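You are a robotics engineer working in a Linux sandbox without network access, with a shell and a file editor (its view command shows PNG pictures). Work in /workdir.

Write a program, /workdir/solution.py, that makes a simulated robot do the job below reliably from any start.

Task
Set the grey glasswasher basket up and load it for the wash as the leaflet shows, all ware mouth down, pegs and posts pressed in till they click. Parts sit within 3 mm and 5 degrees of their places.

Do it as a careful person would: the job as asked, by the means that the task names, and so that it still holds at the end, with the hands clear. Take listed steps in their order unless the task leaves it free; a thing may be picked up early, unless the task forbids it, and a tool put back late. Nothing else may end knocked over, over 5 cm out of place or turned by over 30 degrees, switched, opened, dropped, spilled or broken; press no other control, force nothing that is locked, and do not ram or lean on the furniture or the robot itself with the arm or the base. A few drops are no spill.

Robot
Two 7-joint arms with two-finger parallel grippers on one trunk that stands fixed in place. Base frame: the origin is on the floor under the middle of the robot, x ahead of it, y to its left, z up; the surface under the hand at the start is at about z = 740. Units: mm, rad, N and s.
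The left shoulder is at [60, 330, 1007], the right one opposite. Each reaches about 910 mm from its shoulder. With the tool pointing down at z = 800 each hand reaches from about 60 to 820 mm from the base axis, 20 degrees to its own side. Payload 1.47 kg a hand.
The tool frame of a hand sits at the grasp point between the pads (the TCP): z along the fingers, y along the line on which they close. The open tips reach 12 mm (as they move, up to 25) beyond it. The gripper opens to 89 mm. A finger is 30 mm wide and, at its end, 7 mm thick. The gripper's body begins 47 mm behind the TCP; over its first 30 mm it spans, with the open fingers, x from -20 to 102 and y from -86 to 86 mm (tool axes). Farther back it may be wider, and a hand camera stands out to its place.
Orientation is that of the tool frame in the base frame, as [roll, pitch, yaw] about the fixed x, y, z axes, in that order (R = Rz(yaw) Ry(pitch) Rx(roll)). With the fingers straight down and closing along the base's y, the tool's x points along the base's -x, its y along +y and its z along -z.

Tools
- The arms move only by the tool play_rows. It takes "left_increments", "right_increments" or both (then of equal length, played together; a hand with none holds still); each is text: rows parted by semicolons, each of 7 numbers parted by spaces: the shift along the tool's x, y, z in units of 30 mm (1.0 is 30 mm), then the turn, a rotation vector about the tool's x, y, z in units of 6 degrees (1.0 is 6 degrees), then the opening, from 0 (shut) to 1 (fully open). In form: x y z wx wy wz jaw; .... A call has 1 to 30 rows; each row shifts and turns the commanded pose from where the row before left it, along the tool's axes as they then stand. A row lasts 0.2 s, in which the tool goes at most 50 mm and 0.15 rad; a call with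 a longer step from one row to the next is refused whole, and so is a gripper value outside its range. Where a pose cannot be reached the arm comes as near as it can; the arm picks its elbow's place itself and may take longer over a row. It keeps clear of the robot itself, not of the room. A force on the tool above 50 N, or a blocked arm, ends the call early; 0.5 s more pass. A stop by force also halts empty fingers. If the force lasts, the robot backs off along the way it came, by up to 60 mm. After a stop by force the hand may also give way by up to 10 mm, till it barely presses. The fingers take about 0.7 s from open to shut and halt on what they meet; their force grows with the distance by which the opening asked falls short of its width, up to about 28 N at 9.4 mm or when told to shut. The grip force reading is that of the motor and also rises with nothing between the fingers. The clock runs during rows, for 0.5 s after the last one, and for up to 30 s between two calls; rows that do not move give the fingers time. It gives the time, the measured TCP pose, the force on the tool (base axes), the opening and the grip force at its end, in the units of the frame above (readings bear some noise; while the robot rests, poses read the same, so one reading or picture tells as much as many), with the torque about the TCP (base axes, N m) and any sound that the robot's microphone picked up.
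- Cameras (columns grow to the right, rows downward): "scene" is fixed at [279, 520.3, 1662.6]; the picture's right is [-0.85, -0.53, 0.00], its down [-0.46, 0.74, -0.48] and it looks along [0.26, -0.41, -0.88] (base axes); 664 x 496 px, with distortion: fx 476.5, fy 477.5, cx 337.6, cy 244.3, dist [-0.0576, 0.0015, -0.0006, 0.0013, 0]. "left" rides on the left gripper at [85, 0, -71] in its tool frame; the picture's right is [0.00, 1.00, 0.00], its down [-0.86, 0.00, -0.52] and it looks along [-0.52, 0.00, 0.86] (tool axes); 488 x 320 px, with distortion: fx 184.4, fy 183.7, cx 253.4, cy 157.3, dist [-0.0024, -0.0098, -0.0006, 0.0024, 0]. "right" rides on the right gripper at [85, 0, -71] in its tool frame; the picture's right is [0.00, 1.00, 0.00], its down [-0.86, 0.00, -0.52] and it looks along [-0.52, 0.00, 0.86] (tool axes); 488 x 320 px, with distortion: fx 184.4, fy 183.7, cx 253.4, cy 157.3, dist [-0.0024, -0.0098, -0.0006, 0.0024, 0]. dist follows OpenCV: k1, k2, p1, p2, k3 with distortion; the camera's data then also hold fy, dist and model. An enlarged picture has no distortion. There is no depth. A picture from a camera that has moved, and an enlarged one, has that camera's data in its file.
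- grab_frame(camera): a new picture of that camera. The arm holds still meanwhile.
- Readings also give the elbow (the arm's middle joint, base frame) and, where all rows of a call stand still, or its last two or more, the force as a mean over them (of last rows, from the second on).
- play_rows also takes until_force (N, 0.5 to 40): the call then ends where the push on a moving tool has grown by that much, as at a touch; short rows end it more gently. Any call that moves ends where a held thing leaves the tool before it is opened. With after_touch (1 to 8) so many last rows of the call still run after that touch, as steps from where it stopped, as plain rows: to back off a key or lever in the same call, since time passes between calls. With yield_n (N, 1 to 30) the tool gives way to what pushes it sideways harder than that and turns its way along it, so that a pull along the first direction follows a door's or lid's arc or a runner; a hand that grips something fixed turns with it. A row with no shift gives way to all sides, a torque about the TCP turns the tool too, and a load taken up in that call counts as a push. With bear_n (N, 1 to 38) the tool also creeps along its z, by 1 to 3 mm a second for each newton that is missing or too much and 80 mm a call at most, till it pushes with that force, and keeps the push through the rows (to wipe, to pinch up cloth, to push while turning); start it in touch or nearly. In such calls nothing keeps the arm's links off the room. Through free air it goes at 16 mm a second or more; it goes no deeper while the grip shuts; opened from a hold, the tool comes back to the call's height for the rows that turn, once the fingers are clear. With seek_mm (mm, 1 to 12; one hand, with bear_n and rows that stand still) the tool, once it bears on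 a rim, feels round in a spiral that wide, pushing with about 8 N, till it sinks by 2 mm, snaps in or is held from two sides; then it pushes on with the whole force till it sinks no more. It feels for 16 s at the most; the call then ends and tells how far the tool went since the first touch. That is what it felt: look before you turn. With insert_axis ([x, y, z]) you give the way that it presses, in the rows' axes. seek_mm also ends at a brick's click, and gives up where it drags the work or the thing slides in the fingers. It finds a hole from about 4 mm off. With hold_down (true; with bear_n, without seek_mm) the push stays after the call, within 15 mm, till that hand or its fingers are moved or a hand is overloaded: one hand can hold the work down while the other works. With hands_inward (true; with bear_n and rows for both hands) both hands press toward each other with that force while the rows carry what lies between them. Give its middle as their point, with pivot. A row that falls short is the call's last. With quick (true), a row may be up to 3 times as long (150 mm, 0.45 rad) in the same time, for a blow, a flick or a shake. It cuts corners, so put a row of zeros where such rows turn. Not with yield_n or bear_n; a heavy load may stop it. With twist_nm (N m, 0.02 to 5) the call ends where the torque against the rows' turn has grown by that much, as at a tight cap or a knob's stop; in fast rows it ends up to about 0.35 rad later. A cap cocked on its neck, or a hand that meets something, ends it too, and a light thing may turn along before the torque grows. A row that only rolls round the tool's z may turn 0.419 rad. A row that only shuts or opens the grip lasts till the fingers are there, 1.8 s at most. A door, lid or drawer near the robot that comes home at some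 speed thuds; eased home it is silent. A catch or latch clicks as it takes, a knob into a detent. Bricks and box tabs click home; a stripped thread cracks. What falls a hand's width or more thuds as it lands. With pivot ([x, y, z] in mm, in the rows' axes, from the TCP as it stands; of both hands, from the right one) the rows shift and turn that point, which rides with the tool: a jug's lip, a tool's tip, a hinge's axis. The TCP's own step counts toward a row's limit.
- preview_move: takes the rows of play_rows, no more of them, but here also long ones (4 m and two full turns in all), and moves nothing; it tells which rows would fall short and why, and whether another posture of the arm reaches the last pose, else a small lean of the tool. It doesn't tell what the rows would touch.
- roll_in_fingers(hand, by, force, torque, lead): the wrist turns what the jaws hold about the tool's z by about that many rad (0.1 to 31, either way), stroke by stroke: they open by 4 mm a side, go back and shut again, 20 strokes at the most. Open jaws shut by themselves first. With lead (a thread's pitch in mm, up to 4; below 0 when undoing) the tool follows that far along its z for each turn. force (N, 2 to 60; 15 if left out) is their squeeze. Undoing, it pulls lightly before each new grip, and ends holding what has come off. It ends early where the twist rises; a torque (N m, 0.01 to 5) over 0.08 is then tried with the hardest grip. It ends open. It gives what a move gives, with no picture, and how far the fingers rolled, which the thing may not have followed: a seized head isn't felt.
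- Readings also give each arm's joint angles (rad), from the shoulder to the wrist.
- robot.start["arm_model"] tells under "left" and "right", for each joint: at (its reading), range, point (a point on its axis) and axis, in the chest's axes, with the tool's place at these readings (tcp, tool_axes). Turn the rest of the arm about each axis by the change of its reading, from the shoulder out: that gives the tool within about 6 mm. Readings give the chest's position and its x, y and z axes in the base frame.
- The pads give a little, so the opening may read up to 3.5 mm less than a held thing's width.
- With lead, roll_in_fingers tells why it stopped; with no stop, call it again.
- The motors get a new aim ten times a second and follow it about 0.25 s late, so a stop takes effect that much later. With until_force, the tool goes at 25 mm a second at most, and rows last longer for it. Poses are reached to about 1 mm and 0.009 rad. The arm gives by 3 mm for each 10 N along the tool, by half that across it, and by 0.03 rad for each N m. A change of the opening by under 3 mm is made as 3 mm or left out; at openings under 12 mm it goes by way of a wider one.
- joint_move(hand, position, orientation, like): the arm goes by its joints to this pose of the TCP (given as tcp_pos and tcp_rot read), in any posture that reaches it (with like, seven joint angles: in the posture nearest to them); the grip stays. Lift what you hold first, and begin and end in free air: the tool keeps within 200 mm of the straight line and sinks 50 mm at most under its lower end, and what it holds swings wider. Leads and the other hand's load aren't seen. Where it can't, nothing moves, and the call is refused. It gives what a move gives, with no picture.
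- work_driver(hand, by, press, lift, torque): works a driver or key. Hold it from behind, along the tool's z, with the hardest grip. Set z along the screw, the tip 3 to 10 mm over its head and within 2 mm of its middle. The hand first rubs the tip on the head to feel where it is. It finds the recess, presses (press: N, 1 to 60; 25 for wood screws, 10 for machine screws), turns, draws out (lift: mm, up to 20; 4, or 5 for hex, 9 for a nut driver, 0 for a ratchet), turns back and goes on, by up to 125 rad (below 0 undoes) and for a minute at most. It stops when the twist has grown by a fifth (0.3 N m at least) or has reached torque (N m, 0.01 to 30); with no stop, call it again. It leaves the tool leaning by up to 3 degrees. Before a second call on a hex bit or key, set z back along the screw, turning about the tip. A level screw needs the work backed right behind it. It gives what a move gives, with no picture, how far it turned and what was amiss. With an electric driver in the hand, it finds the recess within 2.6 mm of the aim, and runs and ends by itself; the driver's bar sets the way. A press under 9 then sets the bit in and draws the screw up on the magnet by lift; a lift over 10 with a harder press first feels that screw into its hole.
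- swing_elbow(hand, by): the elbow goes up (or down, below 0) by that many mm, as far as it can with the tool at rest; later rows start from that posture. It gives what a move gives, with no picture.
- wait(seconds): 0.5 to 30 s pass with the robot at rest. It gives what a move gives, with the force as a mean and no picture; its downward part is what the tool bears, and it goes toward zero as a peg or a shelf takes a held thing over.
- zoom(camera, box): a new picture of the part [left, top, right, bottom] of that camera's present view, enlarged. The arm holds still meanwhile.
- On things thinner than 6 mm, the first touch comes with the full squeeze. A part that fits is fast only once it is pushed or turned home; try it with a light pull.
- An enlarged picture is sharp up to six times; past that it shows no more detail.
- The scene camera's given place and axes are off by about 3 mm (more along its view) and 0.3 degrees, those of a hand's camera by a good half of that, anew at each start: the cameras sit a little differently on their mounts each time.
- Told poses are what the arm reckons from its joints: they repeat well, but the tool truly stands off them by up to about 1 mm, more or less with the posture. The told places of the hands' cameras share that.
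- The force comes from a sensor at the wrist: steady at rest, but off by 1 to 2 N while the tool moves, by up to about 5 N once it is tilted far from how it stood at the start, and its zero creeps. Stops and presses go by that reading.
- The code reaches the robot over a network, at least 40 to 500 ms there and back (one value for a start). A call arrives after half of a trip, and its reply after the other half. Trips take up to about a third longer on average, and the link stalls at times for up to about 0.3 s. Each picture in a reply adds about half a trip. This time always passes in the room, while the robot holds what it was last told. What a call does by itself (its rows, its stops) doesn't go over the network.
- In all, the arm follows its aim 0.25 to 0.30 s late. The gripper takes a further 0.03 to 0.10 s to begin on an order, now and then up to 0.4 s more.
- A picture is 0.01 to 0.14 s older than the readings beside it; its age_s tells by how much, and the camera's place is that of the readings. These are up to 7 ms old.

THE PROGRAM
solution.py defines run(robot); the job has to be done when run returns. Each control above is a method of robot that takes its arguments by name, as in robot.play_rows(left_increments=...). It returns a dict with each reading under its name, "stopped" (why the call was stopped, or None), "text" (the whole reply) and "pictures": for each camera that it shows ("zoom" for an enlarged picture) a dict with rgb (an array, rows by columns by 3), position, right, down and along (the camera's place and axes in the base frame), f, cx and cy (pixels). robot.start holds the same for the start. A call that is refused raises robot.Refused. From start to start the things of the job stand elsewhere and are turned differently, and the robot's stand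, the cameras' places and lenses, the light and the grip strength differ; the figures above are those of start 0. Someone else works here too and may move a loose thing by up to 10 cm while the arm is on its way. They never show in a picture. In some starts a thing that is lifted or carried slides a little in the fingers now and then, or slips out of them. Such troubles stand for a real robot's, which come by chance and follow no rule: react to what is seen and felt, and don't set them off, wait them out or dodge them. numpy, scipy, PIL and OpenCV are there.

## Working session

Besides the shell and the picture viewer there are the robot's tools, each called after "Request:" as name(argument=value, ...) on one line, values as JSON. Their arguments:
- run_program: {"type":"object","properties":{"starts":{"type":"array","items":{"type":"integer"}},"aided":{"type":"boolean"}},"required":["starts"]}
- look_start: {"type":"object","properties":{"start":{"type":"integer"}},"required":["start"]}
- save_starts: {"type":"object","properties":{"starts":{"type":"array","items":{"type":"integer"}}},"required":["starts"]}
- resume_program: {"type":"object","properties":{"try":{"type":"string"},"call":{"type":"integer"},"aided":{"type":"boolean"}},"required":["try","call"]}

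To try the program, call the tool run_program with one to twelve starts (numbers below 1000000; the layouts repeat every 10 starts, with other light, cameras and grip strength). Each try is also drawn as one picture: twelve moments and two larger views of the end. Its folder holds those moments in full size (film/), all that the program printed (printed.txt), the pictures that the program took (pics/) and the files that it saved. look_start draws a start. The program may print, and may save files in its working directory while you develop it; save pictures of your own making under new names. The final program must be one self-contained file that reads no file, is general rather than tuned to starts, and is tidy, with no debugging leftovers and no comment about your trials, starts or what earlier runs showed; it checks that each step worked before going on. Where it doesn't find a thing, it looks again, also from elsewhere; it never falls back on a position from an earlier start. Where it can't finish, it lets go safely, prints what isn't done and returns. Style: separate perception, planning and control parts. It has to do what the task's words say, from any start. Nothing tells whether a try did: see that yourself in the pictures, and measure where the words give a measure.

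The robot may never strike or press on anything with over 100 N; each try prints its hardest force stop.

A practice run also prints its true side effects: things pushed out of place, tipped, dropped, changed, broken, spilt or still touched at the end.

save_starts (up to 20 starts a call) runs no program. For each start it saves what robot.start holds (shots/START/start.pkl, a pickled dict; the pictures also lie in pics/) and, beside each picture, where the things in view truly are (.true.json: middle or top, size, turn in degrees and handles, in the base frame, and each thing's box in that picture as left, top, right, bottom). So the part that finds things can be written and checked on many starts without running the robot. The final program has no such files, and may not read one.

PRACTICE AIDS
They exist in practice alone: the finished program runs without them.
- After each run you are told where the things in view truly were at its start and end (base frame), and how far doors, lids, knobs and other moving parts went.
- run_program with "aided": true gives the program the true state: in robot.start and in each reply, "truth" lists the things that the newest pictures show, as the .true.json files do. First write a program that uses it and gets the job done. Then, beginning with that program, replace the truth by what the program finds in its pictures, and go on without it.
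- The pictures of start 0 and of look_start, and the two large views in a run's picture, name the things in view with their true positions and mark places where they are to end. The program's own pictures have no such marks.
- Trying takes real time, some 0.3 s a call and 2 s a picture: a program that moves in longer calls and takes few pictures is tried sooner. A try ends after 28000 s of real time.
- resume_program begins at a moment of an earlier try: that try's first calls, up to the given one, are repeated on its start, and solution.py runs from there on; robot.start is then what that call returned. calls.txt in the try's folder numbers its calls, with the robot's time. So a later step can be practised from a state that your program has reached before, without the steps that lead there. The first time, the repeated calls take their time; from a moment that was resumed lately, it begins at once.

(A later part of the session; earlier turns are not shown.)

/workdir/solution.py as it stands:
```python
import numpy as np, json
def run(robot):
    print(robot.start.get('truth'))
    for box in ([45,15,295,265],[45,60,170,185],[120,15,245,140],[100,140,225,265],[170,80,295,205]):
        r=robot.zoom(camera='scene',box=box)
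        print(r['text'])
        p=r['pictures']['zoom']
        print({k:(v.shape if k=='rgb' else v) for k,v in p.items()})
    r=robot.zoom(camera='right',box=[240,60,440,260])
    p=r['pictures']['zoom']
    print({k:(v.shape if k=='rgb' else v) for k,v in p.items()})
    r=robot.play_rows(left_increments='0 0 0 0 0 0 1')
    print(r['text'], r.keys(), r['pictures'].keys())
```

View /workdir/runs/003_start4/film.png

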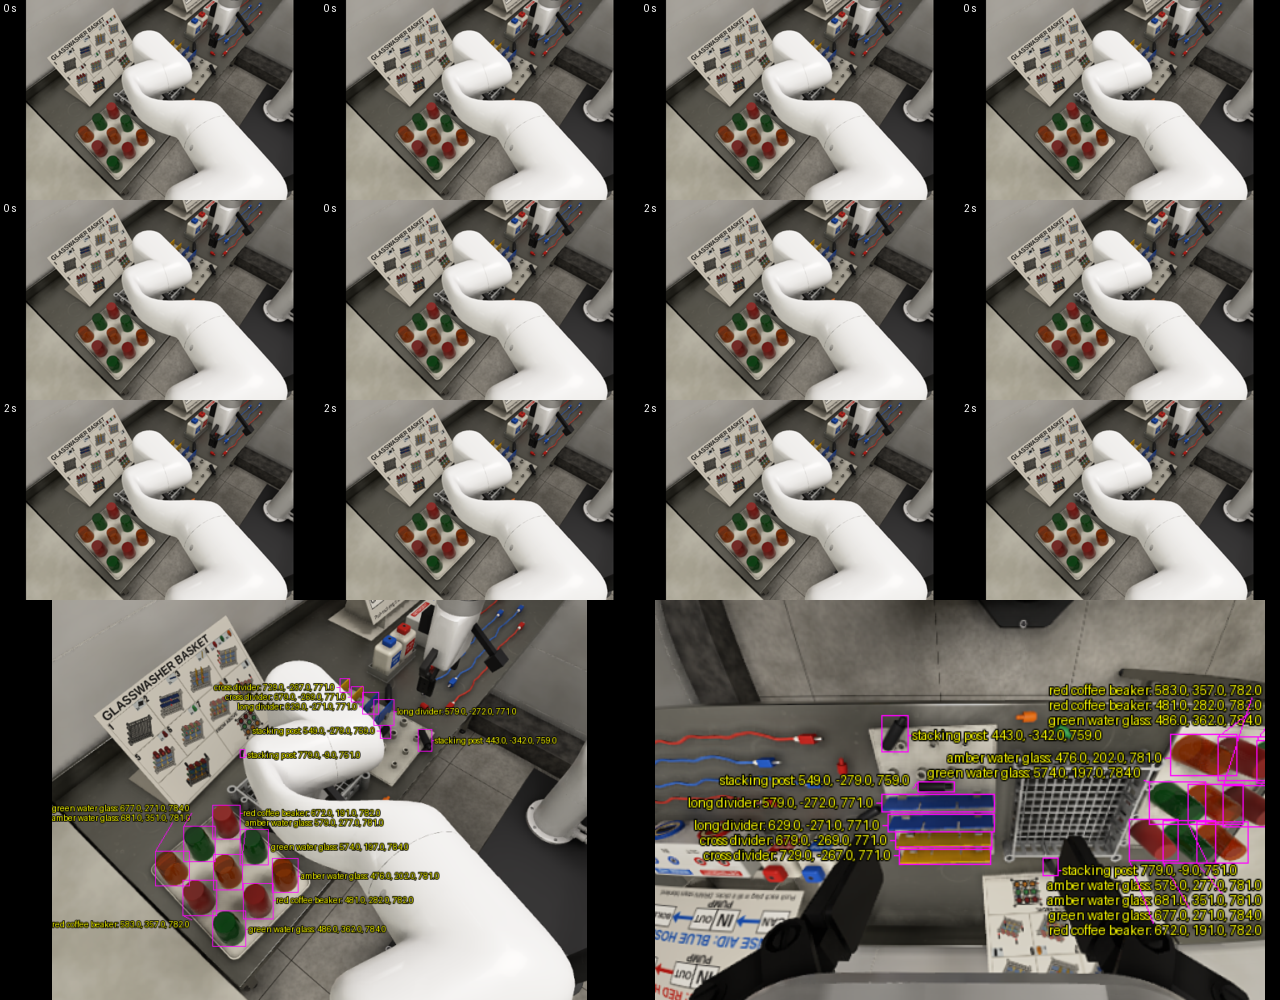

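```bash
cd /workdir; cat > tmp/tile.py <<'E'
import sys,cv2,numpy as np
out=sys.argv[1]; n=int(sys.argv[2]); fs=sys.argv[3:]
ims=[cv2.imread(f) for f in fs]
h=max(i.shape[0] for i in ims); w=max(i.shape[1] for i in ims)
T=[]
for f,i in zip(fs,ims):
    t=np.zeros((h,w,3),np.uint8); t[:i.shape[0],:i.shape[1]]=i
    cv2.putText(t,f.split('/')[-1][:-4],(3,12),0,0.4,(0,255,255),1); T.append(t)
while len(T)%n: T.append(T[0]*0)
cv2.imwrite(out,np.vstack([np.hstack(T[k:k+n]) for k in range(0,len(T),n)]))
E
python3 tmp/tile.py tmp/a.png 2 runs/003_start4/pics/00[2-5]_zoom.png
```

```text
(no output)
```

View /workdir/tmp/a.png

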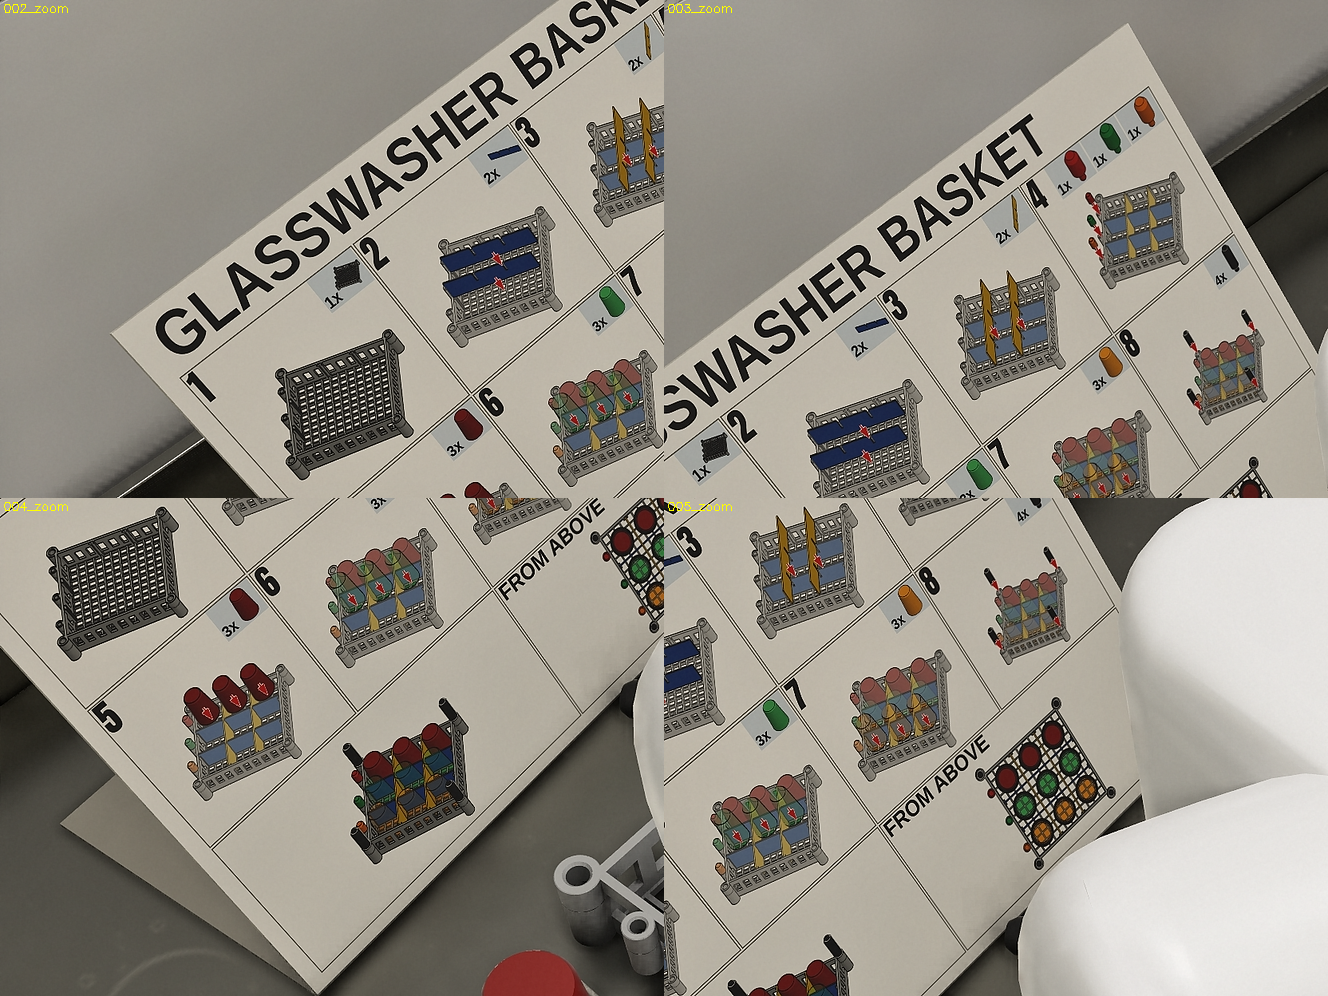

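```bash
cd /workdir; mkdir -p dev; cat > dev/exlib.py <<'E'
import numpy as np, json, pickle, cv2
from scipy.spatial.transform import Rotation as Rot
def down(yaw, tilt=0.0):
    return (Rot.from_euler('z',yaw,degrees=True)*Rot.from_euler('x',180,degrees=True)*Rot.from_euler('y',tilt,degrees=True)).as_matrix()
CAM=np.array([85,0,-71.]); ALONG=np.array([-0.518,0,0.855])
class Ex:
    def __init__(s,robot):
        s.r=robot; s.last=robot.start; s.jaw={'left':1.0,'right':1.0}
    def pose(s,h):
        return np.array(s.last[h+'_tcp_pos'],float), Rot.from_euler('xyz',s.last[h+'_tcp_rot']).as_matrix()
    def rows(s,h,p,R,step=45,turn=0.14,jaw=None,p0=None,R0=None):
        if p0 is None: p0,R0=s.pose(h)
        if jaw is not None: s.jaw[h]=jaw
        w=Rot.from_matrix(R0.T@R).as_rotvec()
        n=max(1,int(np.ceil(max(np.linalg.norm(p-p0)/step,np.linalg.norm(w)/turn))))
        out=[]
        for k in range(n):
            Rk=R0@Rot.from_rotvec(w*k/n).as_matrix()
            d=Rk.T@(p-p0)/n/30
            out.append(' '.join('%.5f'%v for v in [*d,*(np.degrees(w)/n/6),s.jaw[h]]))
        return out
    def go(s,h,p,R=None,step=45,jaw=None,quiet=False,**kw):
        p=np.array(p,float)
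        if R is None: R=s.pose(h)[1]
        rows=s.rows(h,p,R,step,jaw=jaw)
        for k in range(0,len(rows),30):
            s.last=s.r.play_rows(**{h+'_increments':';'.join(rows[k:k+30])},**kw)
        q,Q=s.pose(h)
        if not quiet: print(h,'go',p.round(1),'err',(q-p).round(1),np.degrees(Rot.from_matrix(Q@R.T).as_rotvec()).round(2),'F',s.last[h+'_force'],'w',s.last[h+'_gripper_width'],s.last['stopped'],np.round(s.last[h+'_joint angles'],2))
        return s.last
    def aim(s,h,target,R,dist):
        return s.go(h,np.array(target)-R@(CAM+ALONG*dist),R)
    def zoom(s,h,target,half):
        p,R=s.pose(h); v=R.T@(np.array(target,float)-p)-CAM
        z=v@ALONG; u=253.4+184.4*v[1]/z; w=157.3+184*(v@np.array([-0.855,0,-0.518]))/z
        a=184.4*half/z; b=a*320/488
        return s.r.zoom(camera=h,box=[max(0,u-a),max(0,w-b),min(488,u+a),min(320,w+b)])['pictures']['zoom']
    def snap(s,h): return s.r.grab_frame(camera=h)['pictures'][h]
E
cat > dev/e1.py <<'E'
def run(robot):
    e=Ex(robot)
    e.go('left',[400,450,1050])
    R=down(180)
    e.go('right',[500,0,1000],R); e.snap('right')
    e.go('right',[500,0,1000],R)
    e.go('right',[560,0,900],R); e.snap('right')
    for t in ([470,-110,790],[470,110,790],[680,-110,790],[680,110,790],[580,110,790],[580,-110,790]):
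        e.zoom('right',t,70)
    e.go('right',[560,-280,900],R); e.snap('right')
    for t in ([600,-340,770],[600,-220,770],[700,-340,770],[700,-220,770],[480,-330,760],[480,-230,760]):
        e.zoom('right',t,80)
    robot.grab_frame(camera='scene')
E
cat dev/exlib.py dev/e1.py > solution.py
```

```text
(no output)
```

Request:
run_program(starts=[4])

```text
start 4: the program ran to its end; ended at 15 s after 21 calls; force stops 0; side effects: none; picture: runs/004_start4/film.png
truly, at the start (base frame, mm): long divider middle [579.0, -272.0, 771.0], turned -88.0 degrees; cross divider middle [679.0, -269.0, 771.0], turned -88.0 degrees; long divider middle [629.0, -271.0, 771.0], turned -88.0 degrees; cross divider middle [729.0, -267.0, 771.0], turned -88.0 degrees; amber water glass middle [579.0, 277.0, 781.0], turned 87.0 degrees; amber water glass middle [476.0, 202.0, 781.0], turned 87.0 degrees; amber water glass middle [681.0, 351.0, 781.0], turned 87.0 degrees; green water glass middle [486.0, 362.0, 784.0], turned 87.0 degrees; green water glass middle [574.0, 197.0, 784.0], turned 87.0 degrees; green water glass middle [677.0, 271.0, 784.0], turned 87.0 degrees; red coffee beaker middle [481.0, 282.0, 782.0], turned 87.0 degrees; red coffee beaker middle [583.0, 357.0, 782.0], turned 87.0 degrees; red coffee beaker middle [672.0, 191.0, 782.0], turned 87.0 degrees; stacking post middle [779.0, -9.0, 751.0], turned 119.0 degrees; stacking post middle [549.0, -279.0, 759.0], turned 1.0 degrees; stacking post middle [443.0, -342.0, 759.0], turned -128.0 degrees
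truly, at the end (base frame, mm): long divider middle [579.0, -272.0, 771.0], turned -88.0 degrees; cross divider middle [679.0, -269.0, 771.0], turned -88.0 degrees; long divider middle [629.0, -271.0, 771.0], turned -88.0 degrees; cross divider middle [729.0, -267.0, 771.0], turned -88.0 degrees; amber water glass middle [579.0, 277.0, 781.0], turned 87.0 degrees; amber water glass middle [476.0, 202.0, 781.0], turned 87.0 degrees; amber water glass middle [681.0, 351.0, 781.0], turned 87.0 degrees; green water glass middle [486.0, 362.0, 784.0], turned 87.0 degrees; green water glass middle [574.0, 197.0, 784.0], turned 87.0 degrees; green water glass middle [677.0, 271.0, 784.0], turned 87.0 degrees; red coffee beaker middle [481.0, 282.0, 782.0], turned 87.0 degrees; red coffee beaker middle [583.0, 357.0, 782.0], turned 87.0 degrees; red coffee beaker middle [672.0, 191.0, 782.0], turned 87.0 degrees; stacking post middle [779.0, -9.0, 751.0], turned 119.0 degrees; stacking post middle [549.0, -279.0, 759.0], turned 1.0 degrees; stacking post middle [443.0, -342.0, 759.0], turned -128.0 degrees
left go [ 400.  450. 1050.] err [ 0.5 -0.6  1.1] [0. 0. 0.] F [0.0, 0.2, 0.1] w 88.9 None [ 0.71 -0.63 -0.78  2.17 -0.44  1.46 -3.06]
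right go [ 500.    0. 1000.] err [-0.2 -0.3  0. ] [ 0.02 -0.   -0.03] F [-0.1, 0.2, 0.1] w 88.9 None [ 1.47  0.41 -1.01  1.62  0.36  1.31 -2.74]
right go [ 500.    0. 1000.] err [-0.1 -0.4  0.1] [ 0.09 -0.   -0.03] F [-0.1, 0.1, 0.1] w 88.9 None [ 1.47  0.41 -1.01  1.62  0.36  1.31 -2.74]
right go [560.   0. 900.] err [-0.5  0.3  0.4] [ 0.02  0.11 -0.03] F [-0.1, 0.3, 0.0] w 88.9 None [ 1.24  0.67 -0.87  1.55  0.54  1.18 -2.88]
right go [ 560. -280.  900.] err [1.2 1.4 0.3] [ 0.02 -0.06 -0.03] F [-0.2, -0.1, 0.2] w 88.9 None [ 0.21  0.18 -0.12  2.02  0.03  0.94 -3.06]
```

```bash
cd /workdir; ls runs/004_start4/pics/*.png; python3 tmp/tile.py tmp/a.png 3 runs/004_start4/pics/00[1-8]_*.png; python3 tmp/tile.py tmp/b.png 3 runs/004_start4/pics/009*.png runs/004_start4/pics/01[0-5]*.png
```

```text
runs/004_start4/pics/000_left.png
runs/004_start4/pics/000_right.png
runs/004_start4/pics/000_scene.png
runs/004_start4/pics/004_right.png
runs/004_start4/pics/007_right.png
runs/004_start4/pics/008_zoom.png
runs/004_start4/pics/009_zoom.png
runs/004_start4/pics/010_zoom.png
runs/004_start4/pics/011_zoom.png
runs/004_start4/pics/012_zoom.png
runs/004_start4/pics/013_zoom.png
runs/004_start4/pics/016_right.png
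runs/004_start4/pics/017_zoom.png
runs/004_start4/pics/018_zoom.png
runs/004_start4/pics/019_zoom.png
runs/004_start4/pics/020_zoom.png
runs/004_start4/pics/021_zoom.png
runs/004_start4/pics/022_zoom.png
runs/004_start4/pics/023_scene.png
```

View /workdir/tmp/a.png

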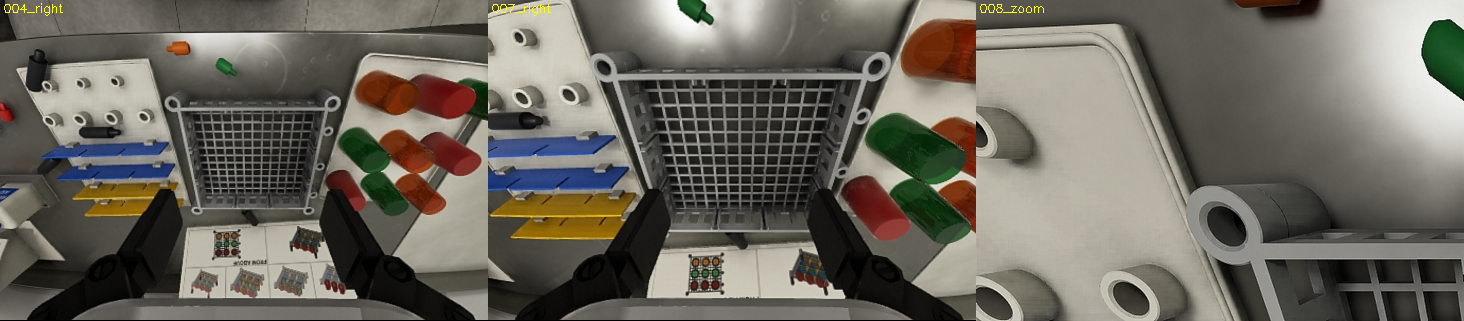

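View /workdir/tmp/b.png

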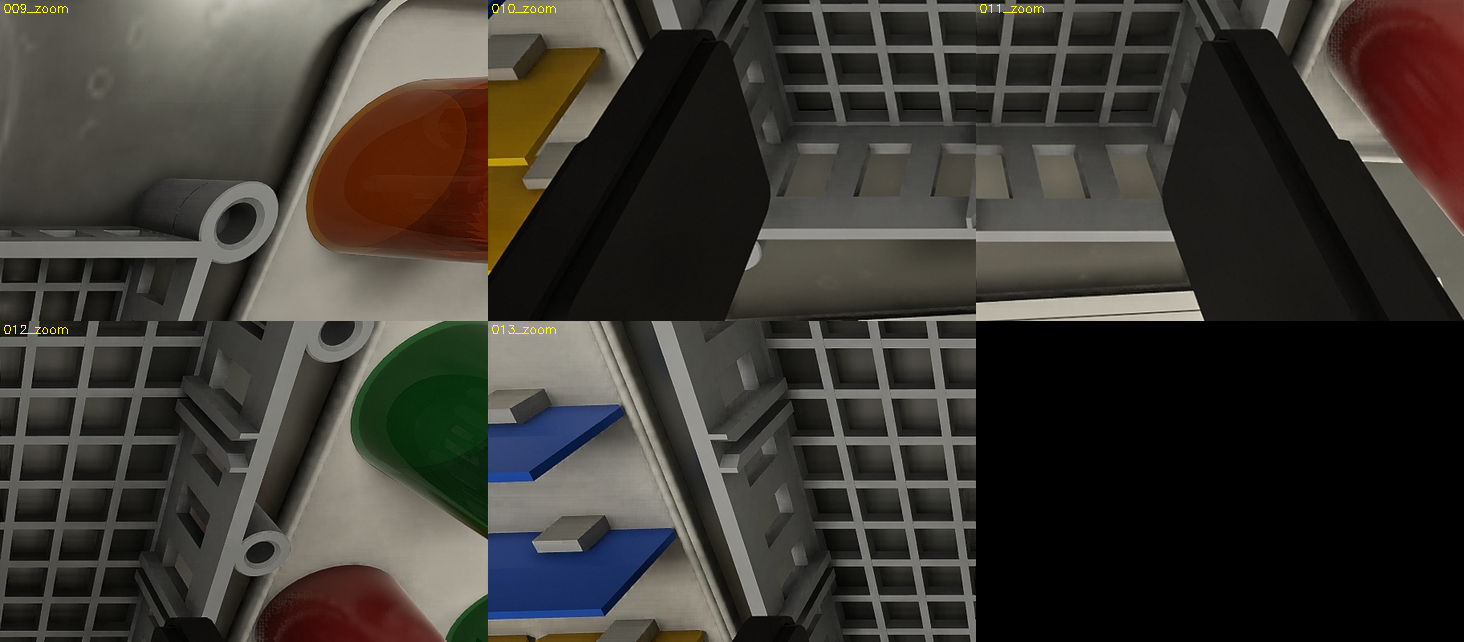

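```bash
cd /workdir; python3 tmp/tile.py tmp/b.png 3 runs/004_start4/pics/01[6-9]*.png runs/004_start4/pics/02[0-2]*.png
```

```text
(no output)
```

View /workdir/tmp/b.png

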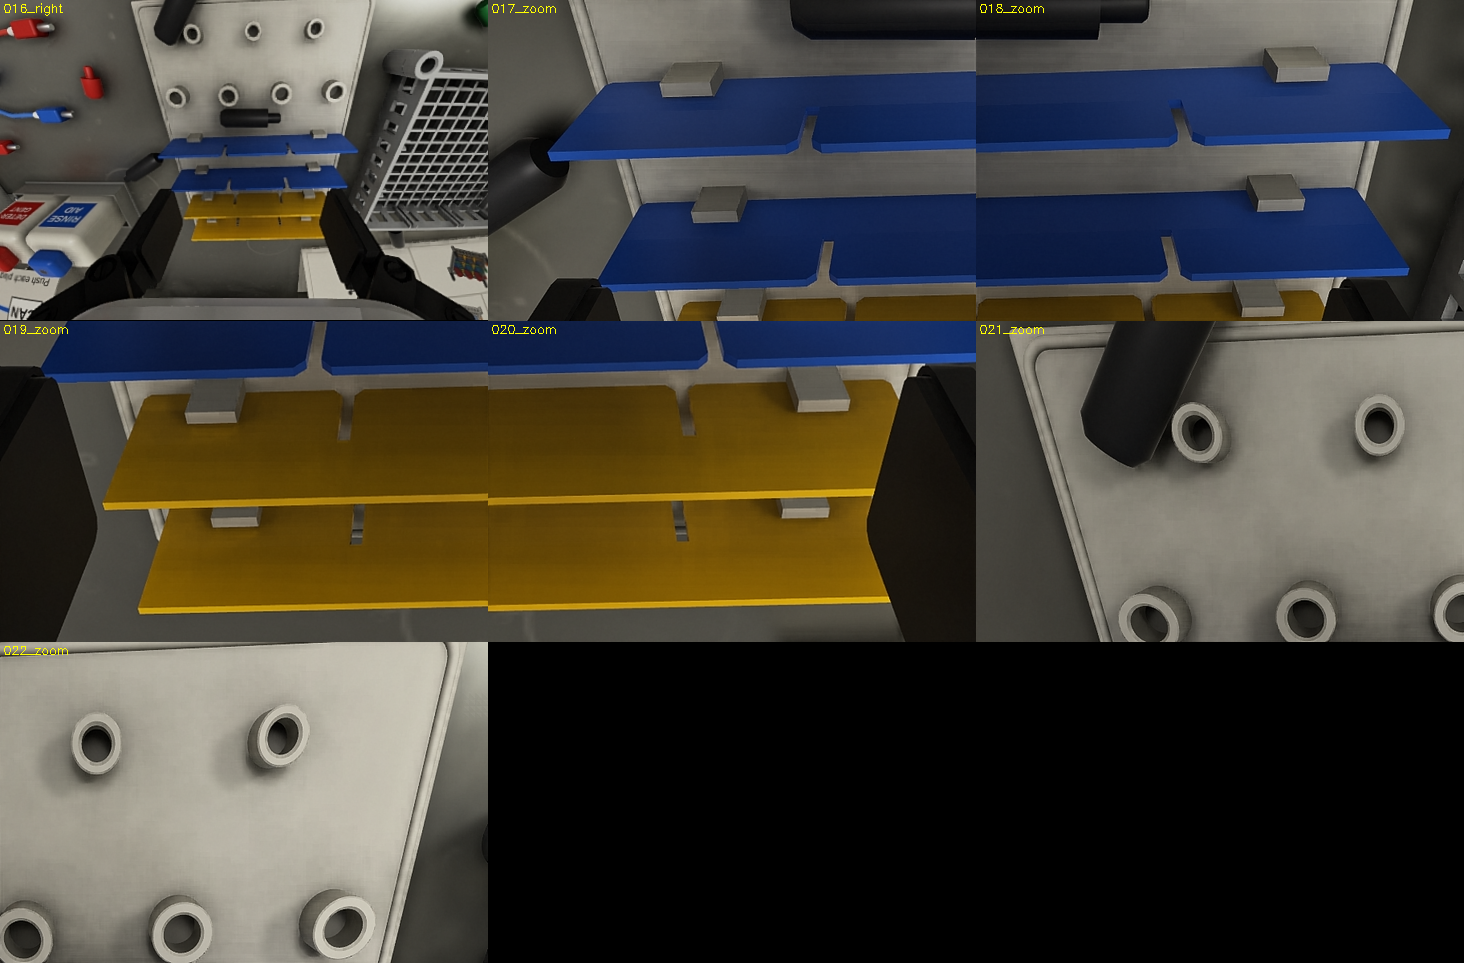

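View /workdir/runs/004_start4/pics/023_scene.png

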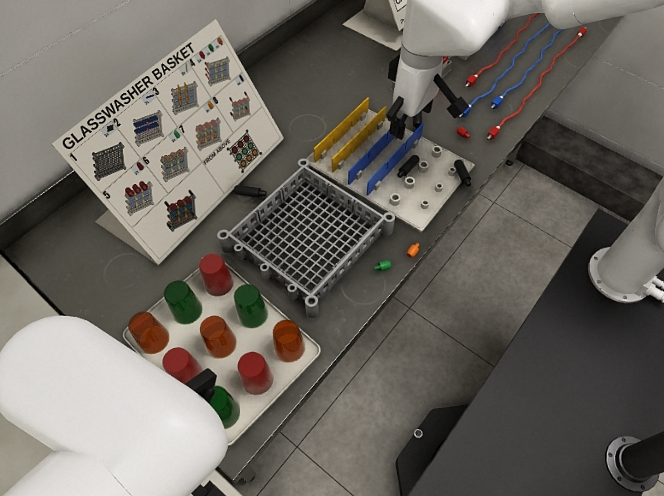

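```bash
cd /workdir; cat > dev/kin0.py <<'E'
import numpy as np, pickle
from scipy.spatial.transform import Rotation as Rot
class Chain:
    def __init__(s,start,h):
        m=start['arm_model'][h]
        C=np.array(start['chest axes'],float).T; c=np.array(start['chest position'],float)
        s.at=np.array(m['at']); s.lo,s.hi=np.array(m['range']).T
        s.pt=np.array(m['point'])@C.T+c; s.ax=np.array(m['axis'])@C.T; s.ax/=np.linalg.norm(s.ax,axis=1)[:,None]
        s.tcp=C@np.array(m['tcp'])+c; s.R=C@np.array(m['tool_axes']).T
    def fk(s,q):
        R=np.eye(3); t=np.zeros(3); P=[];A=[]
        for i in range(7):
            P.append(R@s.pt[i]+t); A.append(R@s.ax[i])
            Q=Rot.from_rotvec(s.ax[i]*(q[i]-s.at[i])).as_matrix()
            t=t+R@(s.pt[i]-Q@s.pt[i]); R=R@Q
        return R@s.tcp+t,R@s.R,np.array(P),np.array(A)
if __name__=='__main__':
    st=pickle.load(open('shots/4/start.pkl','rb'))
    np.set_printoptions(precision=3,suppress=True)
    c=Chain(st,'right')
    for q in ([1.47,0.41,-1.01,1.62,0.36,1.31,-2.74],[0.21,0.18,-0.12,2.02,0.03,0.94,-3.06],np.zeros(7)):
        print(*c.fk(q),sep='\n')
    print(*Chain(st,'left').fk(np.zeros(7)),sep='\n')
E
python3 dev/kin0.py | tail -40
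cat > dev/e2.py <<'E'
def run(robot):
    e=Ex(robot)
    pl=e.pose('left')[0]; pr=e.pose('right')[0]
    e.go('right',[450,-350,1050],down(-120))
    e.go('left',[450,350,1050],down(-120))
    e.go('right',[400,-350,1050],down(0))
    e.go('left',[400,350,1050],down(0))
    robot.grab_frame(camera='scene')
    for y in (-420,-220,0):
        e.go('right',[520,y,1000],down(0,-10)); e.snap('right')
        e.zoom('right',[520,y-100,740],220);e.zoom('right',[520,y+100,740],220)
    for y in (-420,-220,0):
        e.go('right',[680,y,1000],down(0,15)); e.snap('right')
    e.go('right',[400,-350,1050],down(0))
    e.go('left',[580,280,1000],down(0,-10)); e.snap('left')
    e.go('left',[580,100,1000],down(0,-10)); e.snap('left')
    e.go('left',[580,100,1000],down(0,70)); e.snap('left')
E
cat dev/exlib.py dev/e2.py > solution.py
```

```text
 [-0.092  0.996 -0.021]
 [ 0.807  0.062 -0.587]
 [-0.075  0.997  0.003]
 [ 0.003  0.003 -1.   ]]
[ -40.944 -329.999 1889.436]
[[-1.     0.001 -0.   ]
 [-0.001 -1.     0.   ]
 [-0.     0.     1.   ]]
[[  60.132 -329.976 1007.2  ]
 [  60.132 -329.976 1007.2  ]
 [  60.146 -329.929 1300.221]
 [ 112.634 -330.01  1300.209]
 [  35.128 -329.978 1642.703]
 [  35.128 -329.978 1642.703]
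 [ -40.945 -330.049 1739.635]]
[[ 0.     0.     1.   ]
 [-0.     1.     0.   ]
 [-0.     0.     1.   ]
 [-0.     1.    -0.   ]
 [-0.    -0.     1.   ]
 [-0.001  1.    -0.   ]
 [-0.     0.     1.   ]]
[ -41.025  330.016 1889.447]
[[-1.  0.  0.]
 [-0. -1. -0.]
 [ 0. -0.  1.]]
[[  59.868  330.024 1007.2  ]
 [  59.868  330.024 1007.2  ]
 [  59.836  330.    1300.172]
 [ 112.363  330.067 1300.173]
 [  34.876  329.997 1642.717]
 [  34.876  329.997 1642.717]
 [ -41.069  330.022 1739.647]]
[[ 0.  0. -1.]
 [-0.  1.  0.]
 [ 0.  0. -1.]
 [-0.  1.  0.]
 [ 0. -0. -1.]
 [-0.  1.  0.]
 [-0.  0. -1.]]
```

Request:
run_program(starts=[0])

```text
start 0: the program ran to its end; ended at 25 s after 30 calls; force stops 0; side effects: none; picture: runs/005_start0/film.png
truly, at the start (base frame, mm): 
truly, at the end (base frame, mm): 
right go [ 450. -350. 1050.] err [-0.1 -1.4  1. ] [ 0.2   0.12 -0.15] F [0.0, 0.4, -0.1] w 88.9 None [ 2.33 -1.78 -0.51  1.93 -1.35  2.62 -3.06]
left go [ 450.  350. 1050.] err [ 0.   0.1 -0.4] [-0.12  0.03  0.02] F [0.2, -0.2, -0.1] w 88.9 None [ 0.84 -0.43 -0.74  2.1  -0.29  1.38 -1.88]
right go [ 400. -350. 1050.] err [49.2  0.1 -0.3] [ 1.0000e-02 -2.8000e-01 -1.1849e+02] F [0.1, 0.0, 0.1] w 88.9 None [ 2.41 -1.82 -0.45  1.93 -1.39  2.7  -3.06]
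left go [ 400.  350. 1050.] err [-0.1 -0.8  0.2] [ 0.09 -0.06  0.11] F [0.4, -0.5, 0.0] w 88.9 None [ 0.38 -0.51 -0.34  2.25 -0.17  1.38  0.11]
right go [ 520. -420. 1000.] err [-70.8  70.   49.7] [ -10.33   -6.43 -118.15] F [-0.2, -0.1, -0.1] w 88.9 None [ 2.41 -1.82 -0.45  1.93 -1.39  2.7  -3.06]
right go [ 520. -220. 1000.] err [ -70.8 -130.    49.7] [ -10.33   -6.43 -118.15] F [-0.1, 0.0, 0.1] w 88.9 None [ 2.41 -1.82 -0.45  1.93 -1.39  2.7  -3.06]
right go [ 520.    0. 1000.] err [ -70.8 -350.    49.7] [ -10.33   -6.43 -118.15] F [0.3, 0.1, 0.1] w 88.9 None [ 2.41 -1.82 -0.45  1.93 -1.39  2.7  -3.06]
right go [ 680. -420. 1000.] err [-230.8   70.    49.7] [  15.5     8.94 -117.68] F [-0.1, -0.2, 0.0] w 88.9 None [ 2.41 -1.82 -0.45  1.93 -1.39  2.7  -3.06]
right go [ 680. -220. 1000.] err [-230.8 -130.    49.7] [  15.5     8.94 -117.68] F [-0.1, 0.0, 0.2] w 88.9 None [ 2.41 -1.82 -0.45  1.93 -1.39  2.7  -3.06]
right go [ 680.    0. 1000.] err [-230.8 -350.    49.7] [  15.5     8.94 -117.68] F [0.0, -0.1, 0.2] w 88.9 None [ 2.41 -1.82 -0.45  1.93 -1.39  2.7  -3.06]
right go [ 400. -350. 1050.] err [49.2  0.  -0.3] [ 1.0000e-02 -2.8000e-01 -1.1849e+02] F [0.2, -0.5, 0.1] w 88.9 None [ 2.41 -1.82 -0.45  1.93 -1.39  2.7  -3.06]
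left go [ 580.  280. 1000.] err [ 0.2 -0.5 -0.5] [-0.03  0.2  -0.28] F [0.3, -0.4, 0.0] w 88.9 None [ 0.39  0.33 -0.36  1.52  0.12  1.49  0.01]
left go [ 580.  100. 1000.] err [ 0.6  1.  -0.2] [ 0.26 -0.32  0.18] F [0.7, 0.0, 0.0] w 88.9 None [ 0.56  0.49 -0.24  1.28  0.16  1.55  0.32]
left go [ 580.  100. 1000.] err [-1.1 -0.1 -0.4] [-0.35  0.1  -0.03] F [-0.1, 0.5, -0.4] w 88.9 None [ 0.74 -0.03 -0.21  2.32 -2.1   0.58  2.38]
```

```bash
cd /workdir; cat > dev/e2.py <<'E'
def run(robot):
    e=Ex(robot)
    e.go('right',[450,-350,1050],down(120))
    e.go('left',[450,350,1050],down(-120))
    e.go('right',[400,-350,1050],down(0))
    e.go('left',[400,350,1050],down(0))
    robot.grab_frame(camera='scene')
    for y in (-420,-220,0):
        e.go('right',[520,y,1000],down(0,-10)); e.snap('right')
    for y in (0,-220,-420):
        e.go('right',[680,y,1000],down(0,10)); e.snap('right')
    e.go('right',[400,-350,1050],down(0))
    e.go('left',[580,280,1000],down(0,-10)); e.snap('left')
    e.go('left',[580,100,1000],down(0,-10)); e.snap('left')
    e.go('left',[580,100,1000],down(0,70)); e.snap('left')
    e.zoom('left',[880,100,860],200)
E
cat dev/exlib.py dev/e2.py > solution.py; python3 tmp/tile.py tmp/b.png 3 $(ls runs/005_start0/pics/*_left.png | tail -3)
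```

```text
(no output)
```

View /workdir/tmp/b.png

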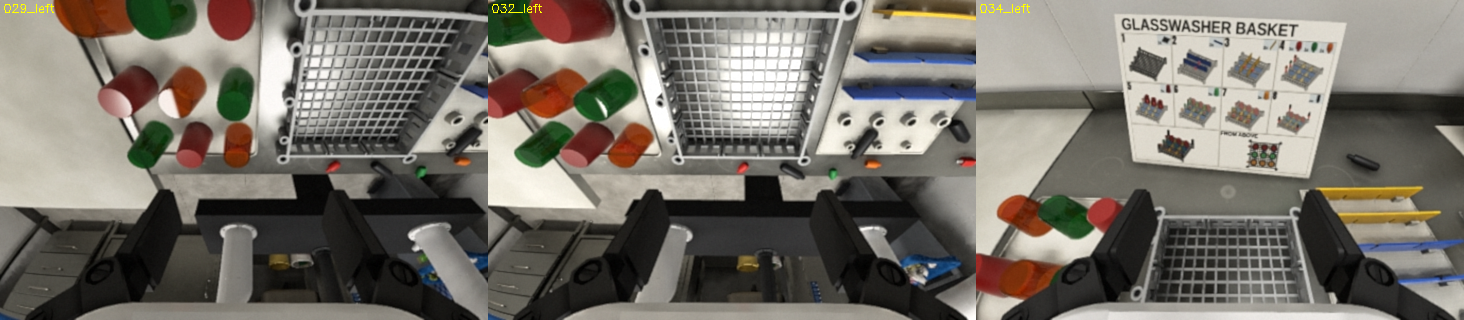

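```bash
cd /workdir; cat > dev/e2.py <<'E'
def run(robot):
    e=Ex(robot)
    e.go('right',[450,-350,1050],down(120),quiet=1)
    e.go('left',[450,350,1050],down(-120),quiet=1)
    e.go('right',[430,-350,1050],down(0),quiet=1)
    e.go('left',[430,350,1050],down(0),quiet=1)
    for x,y in ((450,-400),(450,-150),(600,-50),(620,-330)):
        e.go('right',[x,y,1000],down(0,31),quiet=1); e.snap('right')
    e.go('right',[450,-350,1050],down(0,31),quiet=1)
    e.go('left',[480,330,1000],down(0,31),quiet=1); e.snap('left')
    e.go('left',[480,100,1000],down(0,31),quiet=1); e.snap('left')
    e.go('left',[600,100,1000],down(0,70),quiet=1)
    e.zoom('left',[880,100,860],240)
E
cat dev/exlib.py dev/e2.py > solution.py
```

```text
(no output)
```

Request:
run_program(starts=[0,1,2,3,4,5,6,7,8,9])

```text
start 0: the program ran to its end; ended at 28 s after 19 calls; force stops 0; side effects: none; picture: runs/006_start0/film.png
truly, at the start (base frame, mm): 
truly, at the end (base frame, mm):

start 1: the program ran to its end; ended at 21 s after 19 calls; force stops 0; side effects: none; picture: runs/006_start1/film.png
truly, at the start (base frame, mm): 
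truly, at the end (base frame, mm):

start 2: the program ran to its end; ended at 31 s after 19 calls; force stops 0; side effects: none; picture: runs/006_start2/film.png
truly, at the start (base frame, mm): 
truly, at the end (base frame, mm):

start 3: the program ran to its end; ended at 26 s after 19 calls; force stops 0; side effects: none; picture: runs/006_start3/film.png
truly, at the start (base frame, mm): long divider middle [585.0, -283.0, 771.0], turned -90.0 degrees; cross divider middle [685.0, -283.0, 771.0], turned -90.0 degrees; long divider middle [635.0, -283.0, 771.0], turned -90.0 degrees; cross divider middle [735.0, -283.0, 771.0], turned -90.0 degrees; amber water glass middle [577.0, 284.0, 781.0], turned 92.0 degrees; amber water glass middle [482.0, 200.0, 781.0], turned 92.0 degrees; amber water glass middle [672.0, 367.0, 781.0], turned 92.0 degrees; green water glass middle [476.0, 360.0, 784.0], turned 92.0 degrees; green water glass middle [580.0, 204.0, 784.0], turned 92.0 degrees; green water glass middle [675.0, 287.0, 784.0], turned 92.0 degrees; red coffee beaker middle [479.0, 280.0, 782.0], turned 92.0 degrees; red coffee beaker middle [574.0, 364.0, 782.0], turned 92.0 degrees; red coffee beaker middle [677.0, 207.0, 782.0], turned 92.0 degrees; stacking post middle [496.0, -180.0, 759.0], turned -25.0 degrees; stacking post middle [497.0, -462.0, 751.0], turned -54.0 degrees; stacking post middle [434.0, -151.0, 751.0], turned -136.0 degrees
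truly, at the end (base frame, mm): long divider middle [585.0, -283.0, 771.0], turned -90.0 degrees; cross divider middle [685.0, -283.0, 771.0], turned -90.0 degrees; long divider middle [635.0, -283.0, 771.0], turned -90.0 degrees; cross divider middle [735.0, -283.0, 771.0], turned -90.0 degrees; amber water glass middle [577.0, 284.0, 781.0], turned 92.0 degrees; amber water glass middle [482.0, 200.0, 781.0], turned 92.0 degrees; amber water glass middle [672.0, 367.0, 781.0], turned 92.0 degrees; green water glass middle [476.0, 360.0, 784.0], turned 92.0 degrees; green water glass middle [580.0, 204.0, 784.0], turned 92.0 degrees; green water glass middle [675.0, 287.0, 784.0], turned 92.0 degrees; red coffee beaker middle [479.0, 280.0, 782.0], turned 92.0 degrees; red coffee beaker middle [574.0, 364.0, 782.0], turned 92.0 degrees; red coffee beaker middle [677.0, 207.0, 782.0], turned 92.0 degrees; stacking post middle [496.0, -180.0, 759.0], turned -25.0 degrees; stacking post middle [497.0, -462.0, 751.0], turned -54.0 degrees; stacking post middle [434.0, -151.0, 751.0], turned -136.0 degrees

start 4: the program ran to its end; ended at 29 s after 19 calls; force stops 0; side effects: none; picture: runs/006_start4/film.png
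truly, at the start (base frame, mm): long divider middle [579.0, -272.0, 771.0], turned -88.0 degrees; cross divider middle [679.0, -269.0, 771.0], turned -88.0 degrees; long divider middle [629.0, -271.0, 771.0], turned -88.0 degrees; cross divider middle [729.0, -267.0, 771.0], turned -88.0 degrees; amber water glass middle [579.0, 277.0, 781.0], turned 87.0 degrees; amber water glass middle [476.0, 202.0, 781.0], turned 87.0 degrees; amber water glass middle [681.0, 351.0, 781.0], turned 87.0 degrees; green water glass middle [486.0, 362.0, 784.0], turned 87.0 degrees; green water glass middle [574.0, 197.0, 784.0], turned 87.0 degrees; green water glass middle [677.0, 271.0, 784.0], turned 87.0 degrees; red coffee beaker middle [481.0, 282.0, 782.0], turned 87.0 degrees; red coffee beaker middle [583.0, 357.0, 782.0], turned 87.0 degrees; red coffee beaker middle [672.0, 191.0, 782.0], turned 87.0 degrees; stacking post middle [779.0, -9.0, 751.0], turned 119.0 degrees; stacking post middle [549.0, -279.0, 759.0], turned 1.0 degrees; stacking post middle [443.0, -342.0, 759.0], turned -128.0 degrees
truly, at the end (base frame, mm): long divider middle [579.0, -272.0, 771.0], turned -88.0 degrees; cross divider middle [679.0, -269.0, 771.0], turned -88.0 degrees; long divider middle [629.0, -271.0, 771.0], turned -88.0 degrees; cross divider middle [729.0, -267.0, 771.0], turned -88.0 degrees; amber water glass middle [579.0, 277.0, 781.0], turned 87.0 degrees; amber water glass middle [476.0, 202.0, 781.0], turned 87.0 degrees; amber water glass middle [681.0, 351.0, 781.0], turned 87.0 degrees; green water glass middle [486.0, 362.0, 784.0], turned 87.0 degrees; green water glass middle [574.0, 197.0, 784.0], turned 87.0 degrees; green water glass middle [677.0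, 271.0, 784.0], turned 87.0 degrees; red coffee beaker middle [481.0, 282.0, 782.0], turned 87.0 degrees; red coffee beaker middle [583.0, 357.0, 782.0], turned 87.0 degrees; red coffee beaker middle [672.0, 191.0, 782.0], turned 87.0 degrees; stacking post middle [779.0, -9.0, 751.0], turned 119.0 degrees; stacking post middle [549.0, -279.0, 759.0], turned 1.0 degrees; stacking post middle [443.0, -342.0, 759.0], turned -128.0 degrees

start 5: the program ran to its end; ended at 25 s after 19 calls; force stops 0; side effects: none; picture: runs/006_start5/film.png
truly, at the start (base frame, mm): 
truly, at the end (base frame, mm):

start 6: the program ran to its end; ended at 27 s after 19 calls; force stops 0; side effects: none; picture: runs/006_start6/film.png
truly, at the start (base frame, mm): 
truly, at the end (base frame, mm):

start 7: the program ran to its end; ended at 33 s after 19 calls; force stops 0; side effects: none; picture: runs/006_start7/film.png
truly, at the start (base frame, mm): 
truly, at the end (base frame, mm):

start 8: the program ran to its end; ended at 23 s after 19 calls; force stops 0; side effects: none; picture: runs/006_start8/film.png
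truly, at the start (base frame, mm): 
truly, at the end (base frame, mm):

start 9: the program ran to its end; ended at 28 s after 19 calls; force stops 0; side effects: none; picture: runs/006_start9/film.png
truly, at the start (base frame, mm): 
truly, at the end (base frame, mm):
```

```bash
cd /workdir; ls runs/006_start0/pics/*.png; python3 tmp/tile.py tmp/a.png 4 runs/006_start?/pics/*_zoom.png; python3 tmp/tile.py tmp/b.png 3 $(for i in 0 1 2 3 4 5 6 7 8 9; do ls runs/006_start$i/pics/*_right.png | sed -n 3p; done)
```

```text
runs/006_start0/pics/000_left.png
runs/006_start0/pics/000_right.png
runs/006_start0/pics/000_scene.png
runs/006_start0/pics/008_right.png
runs/006_start0/pics/010_right.png
runs/006_start0/pics/012_right.png
runs/006_start0/pics/015_right.png
runs/006_start0/pics/018_left.png
runs/006_start0/pics/021_left.png
runs/006_start0/pics/023_zoom.png
```

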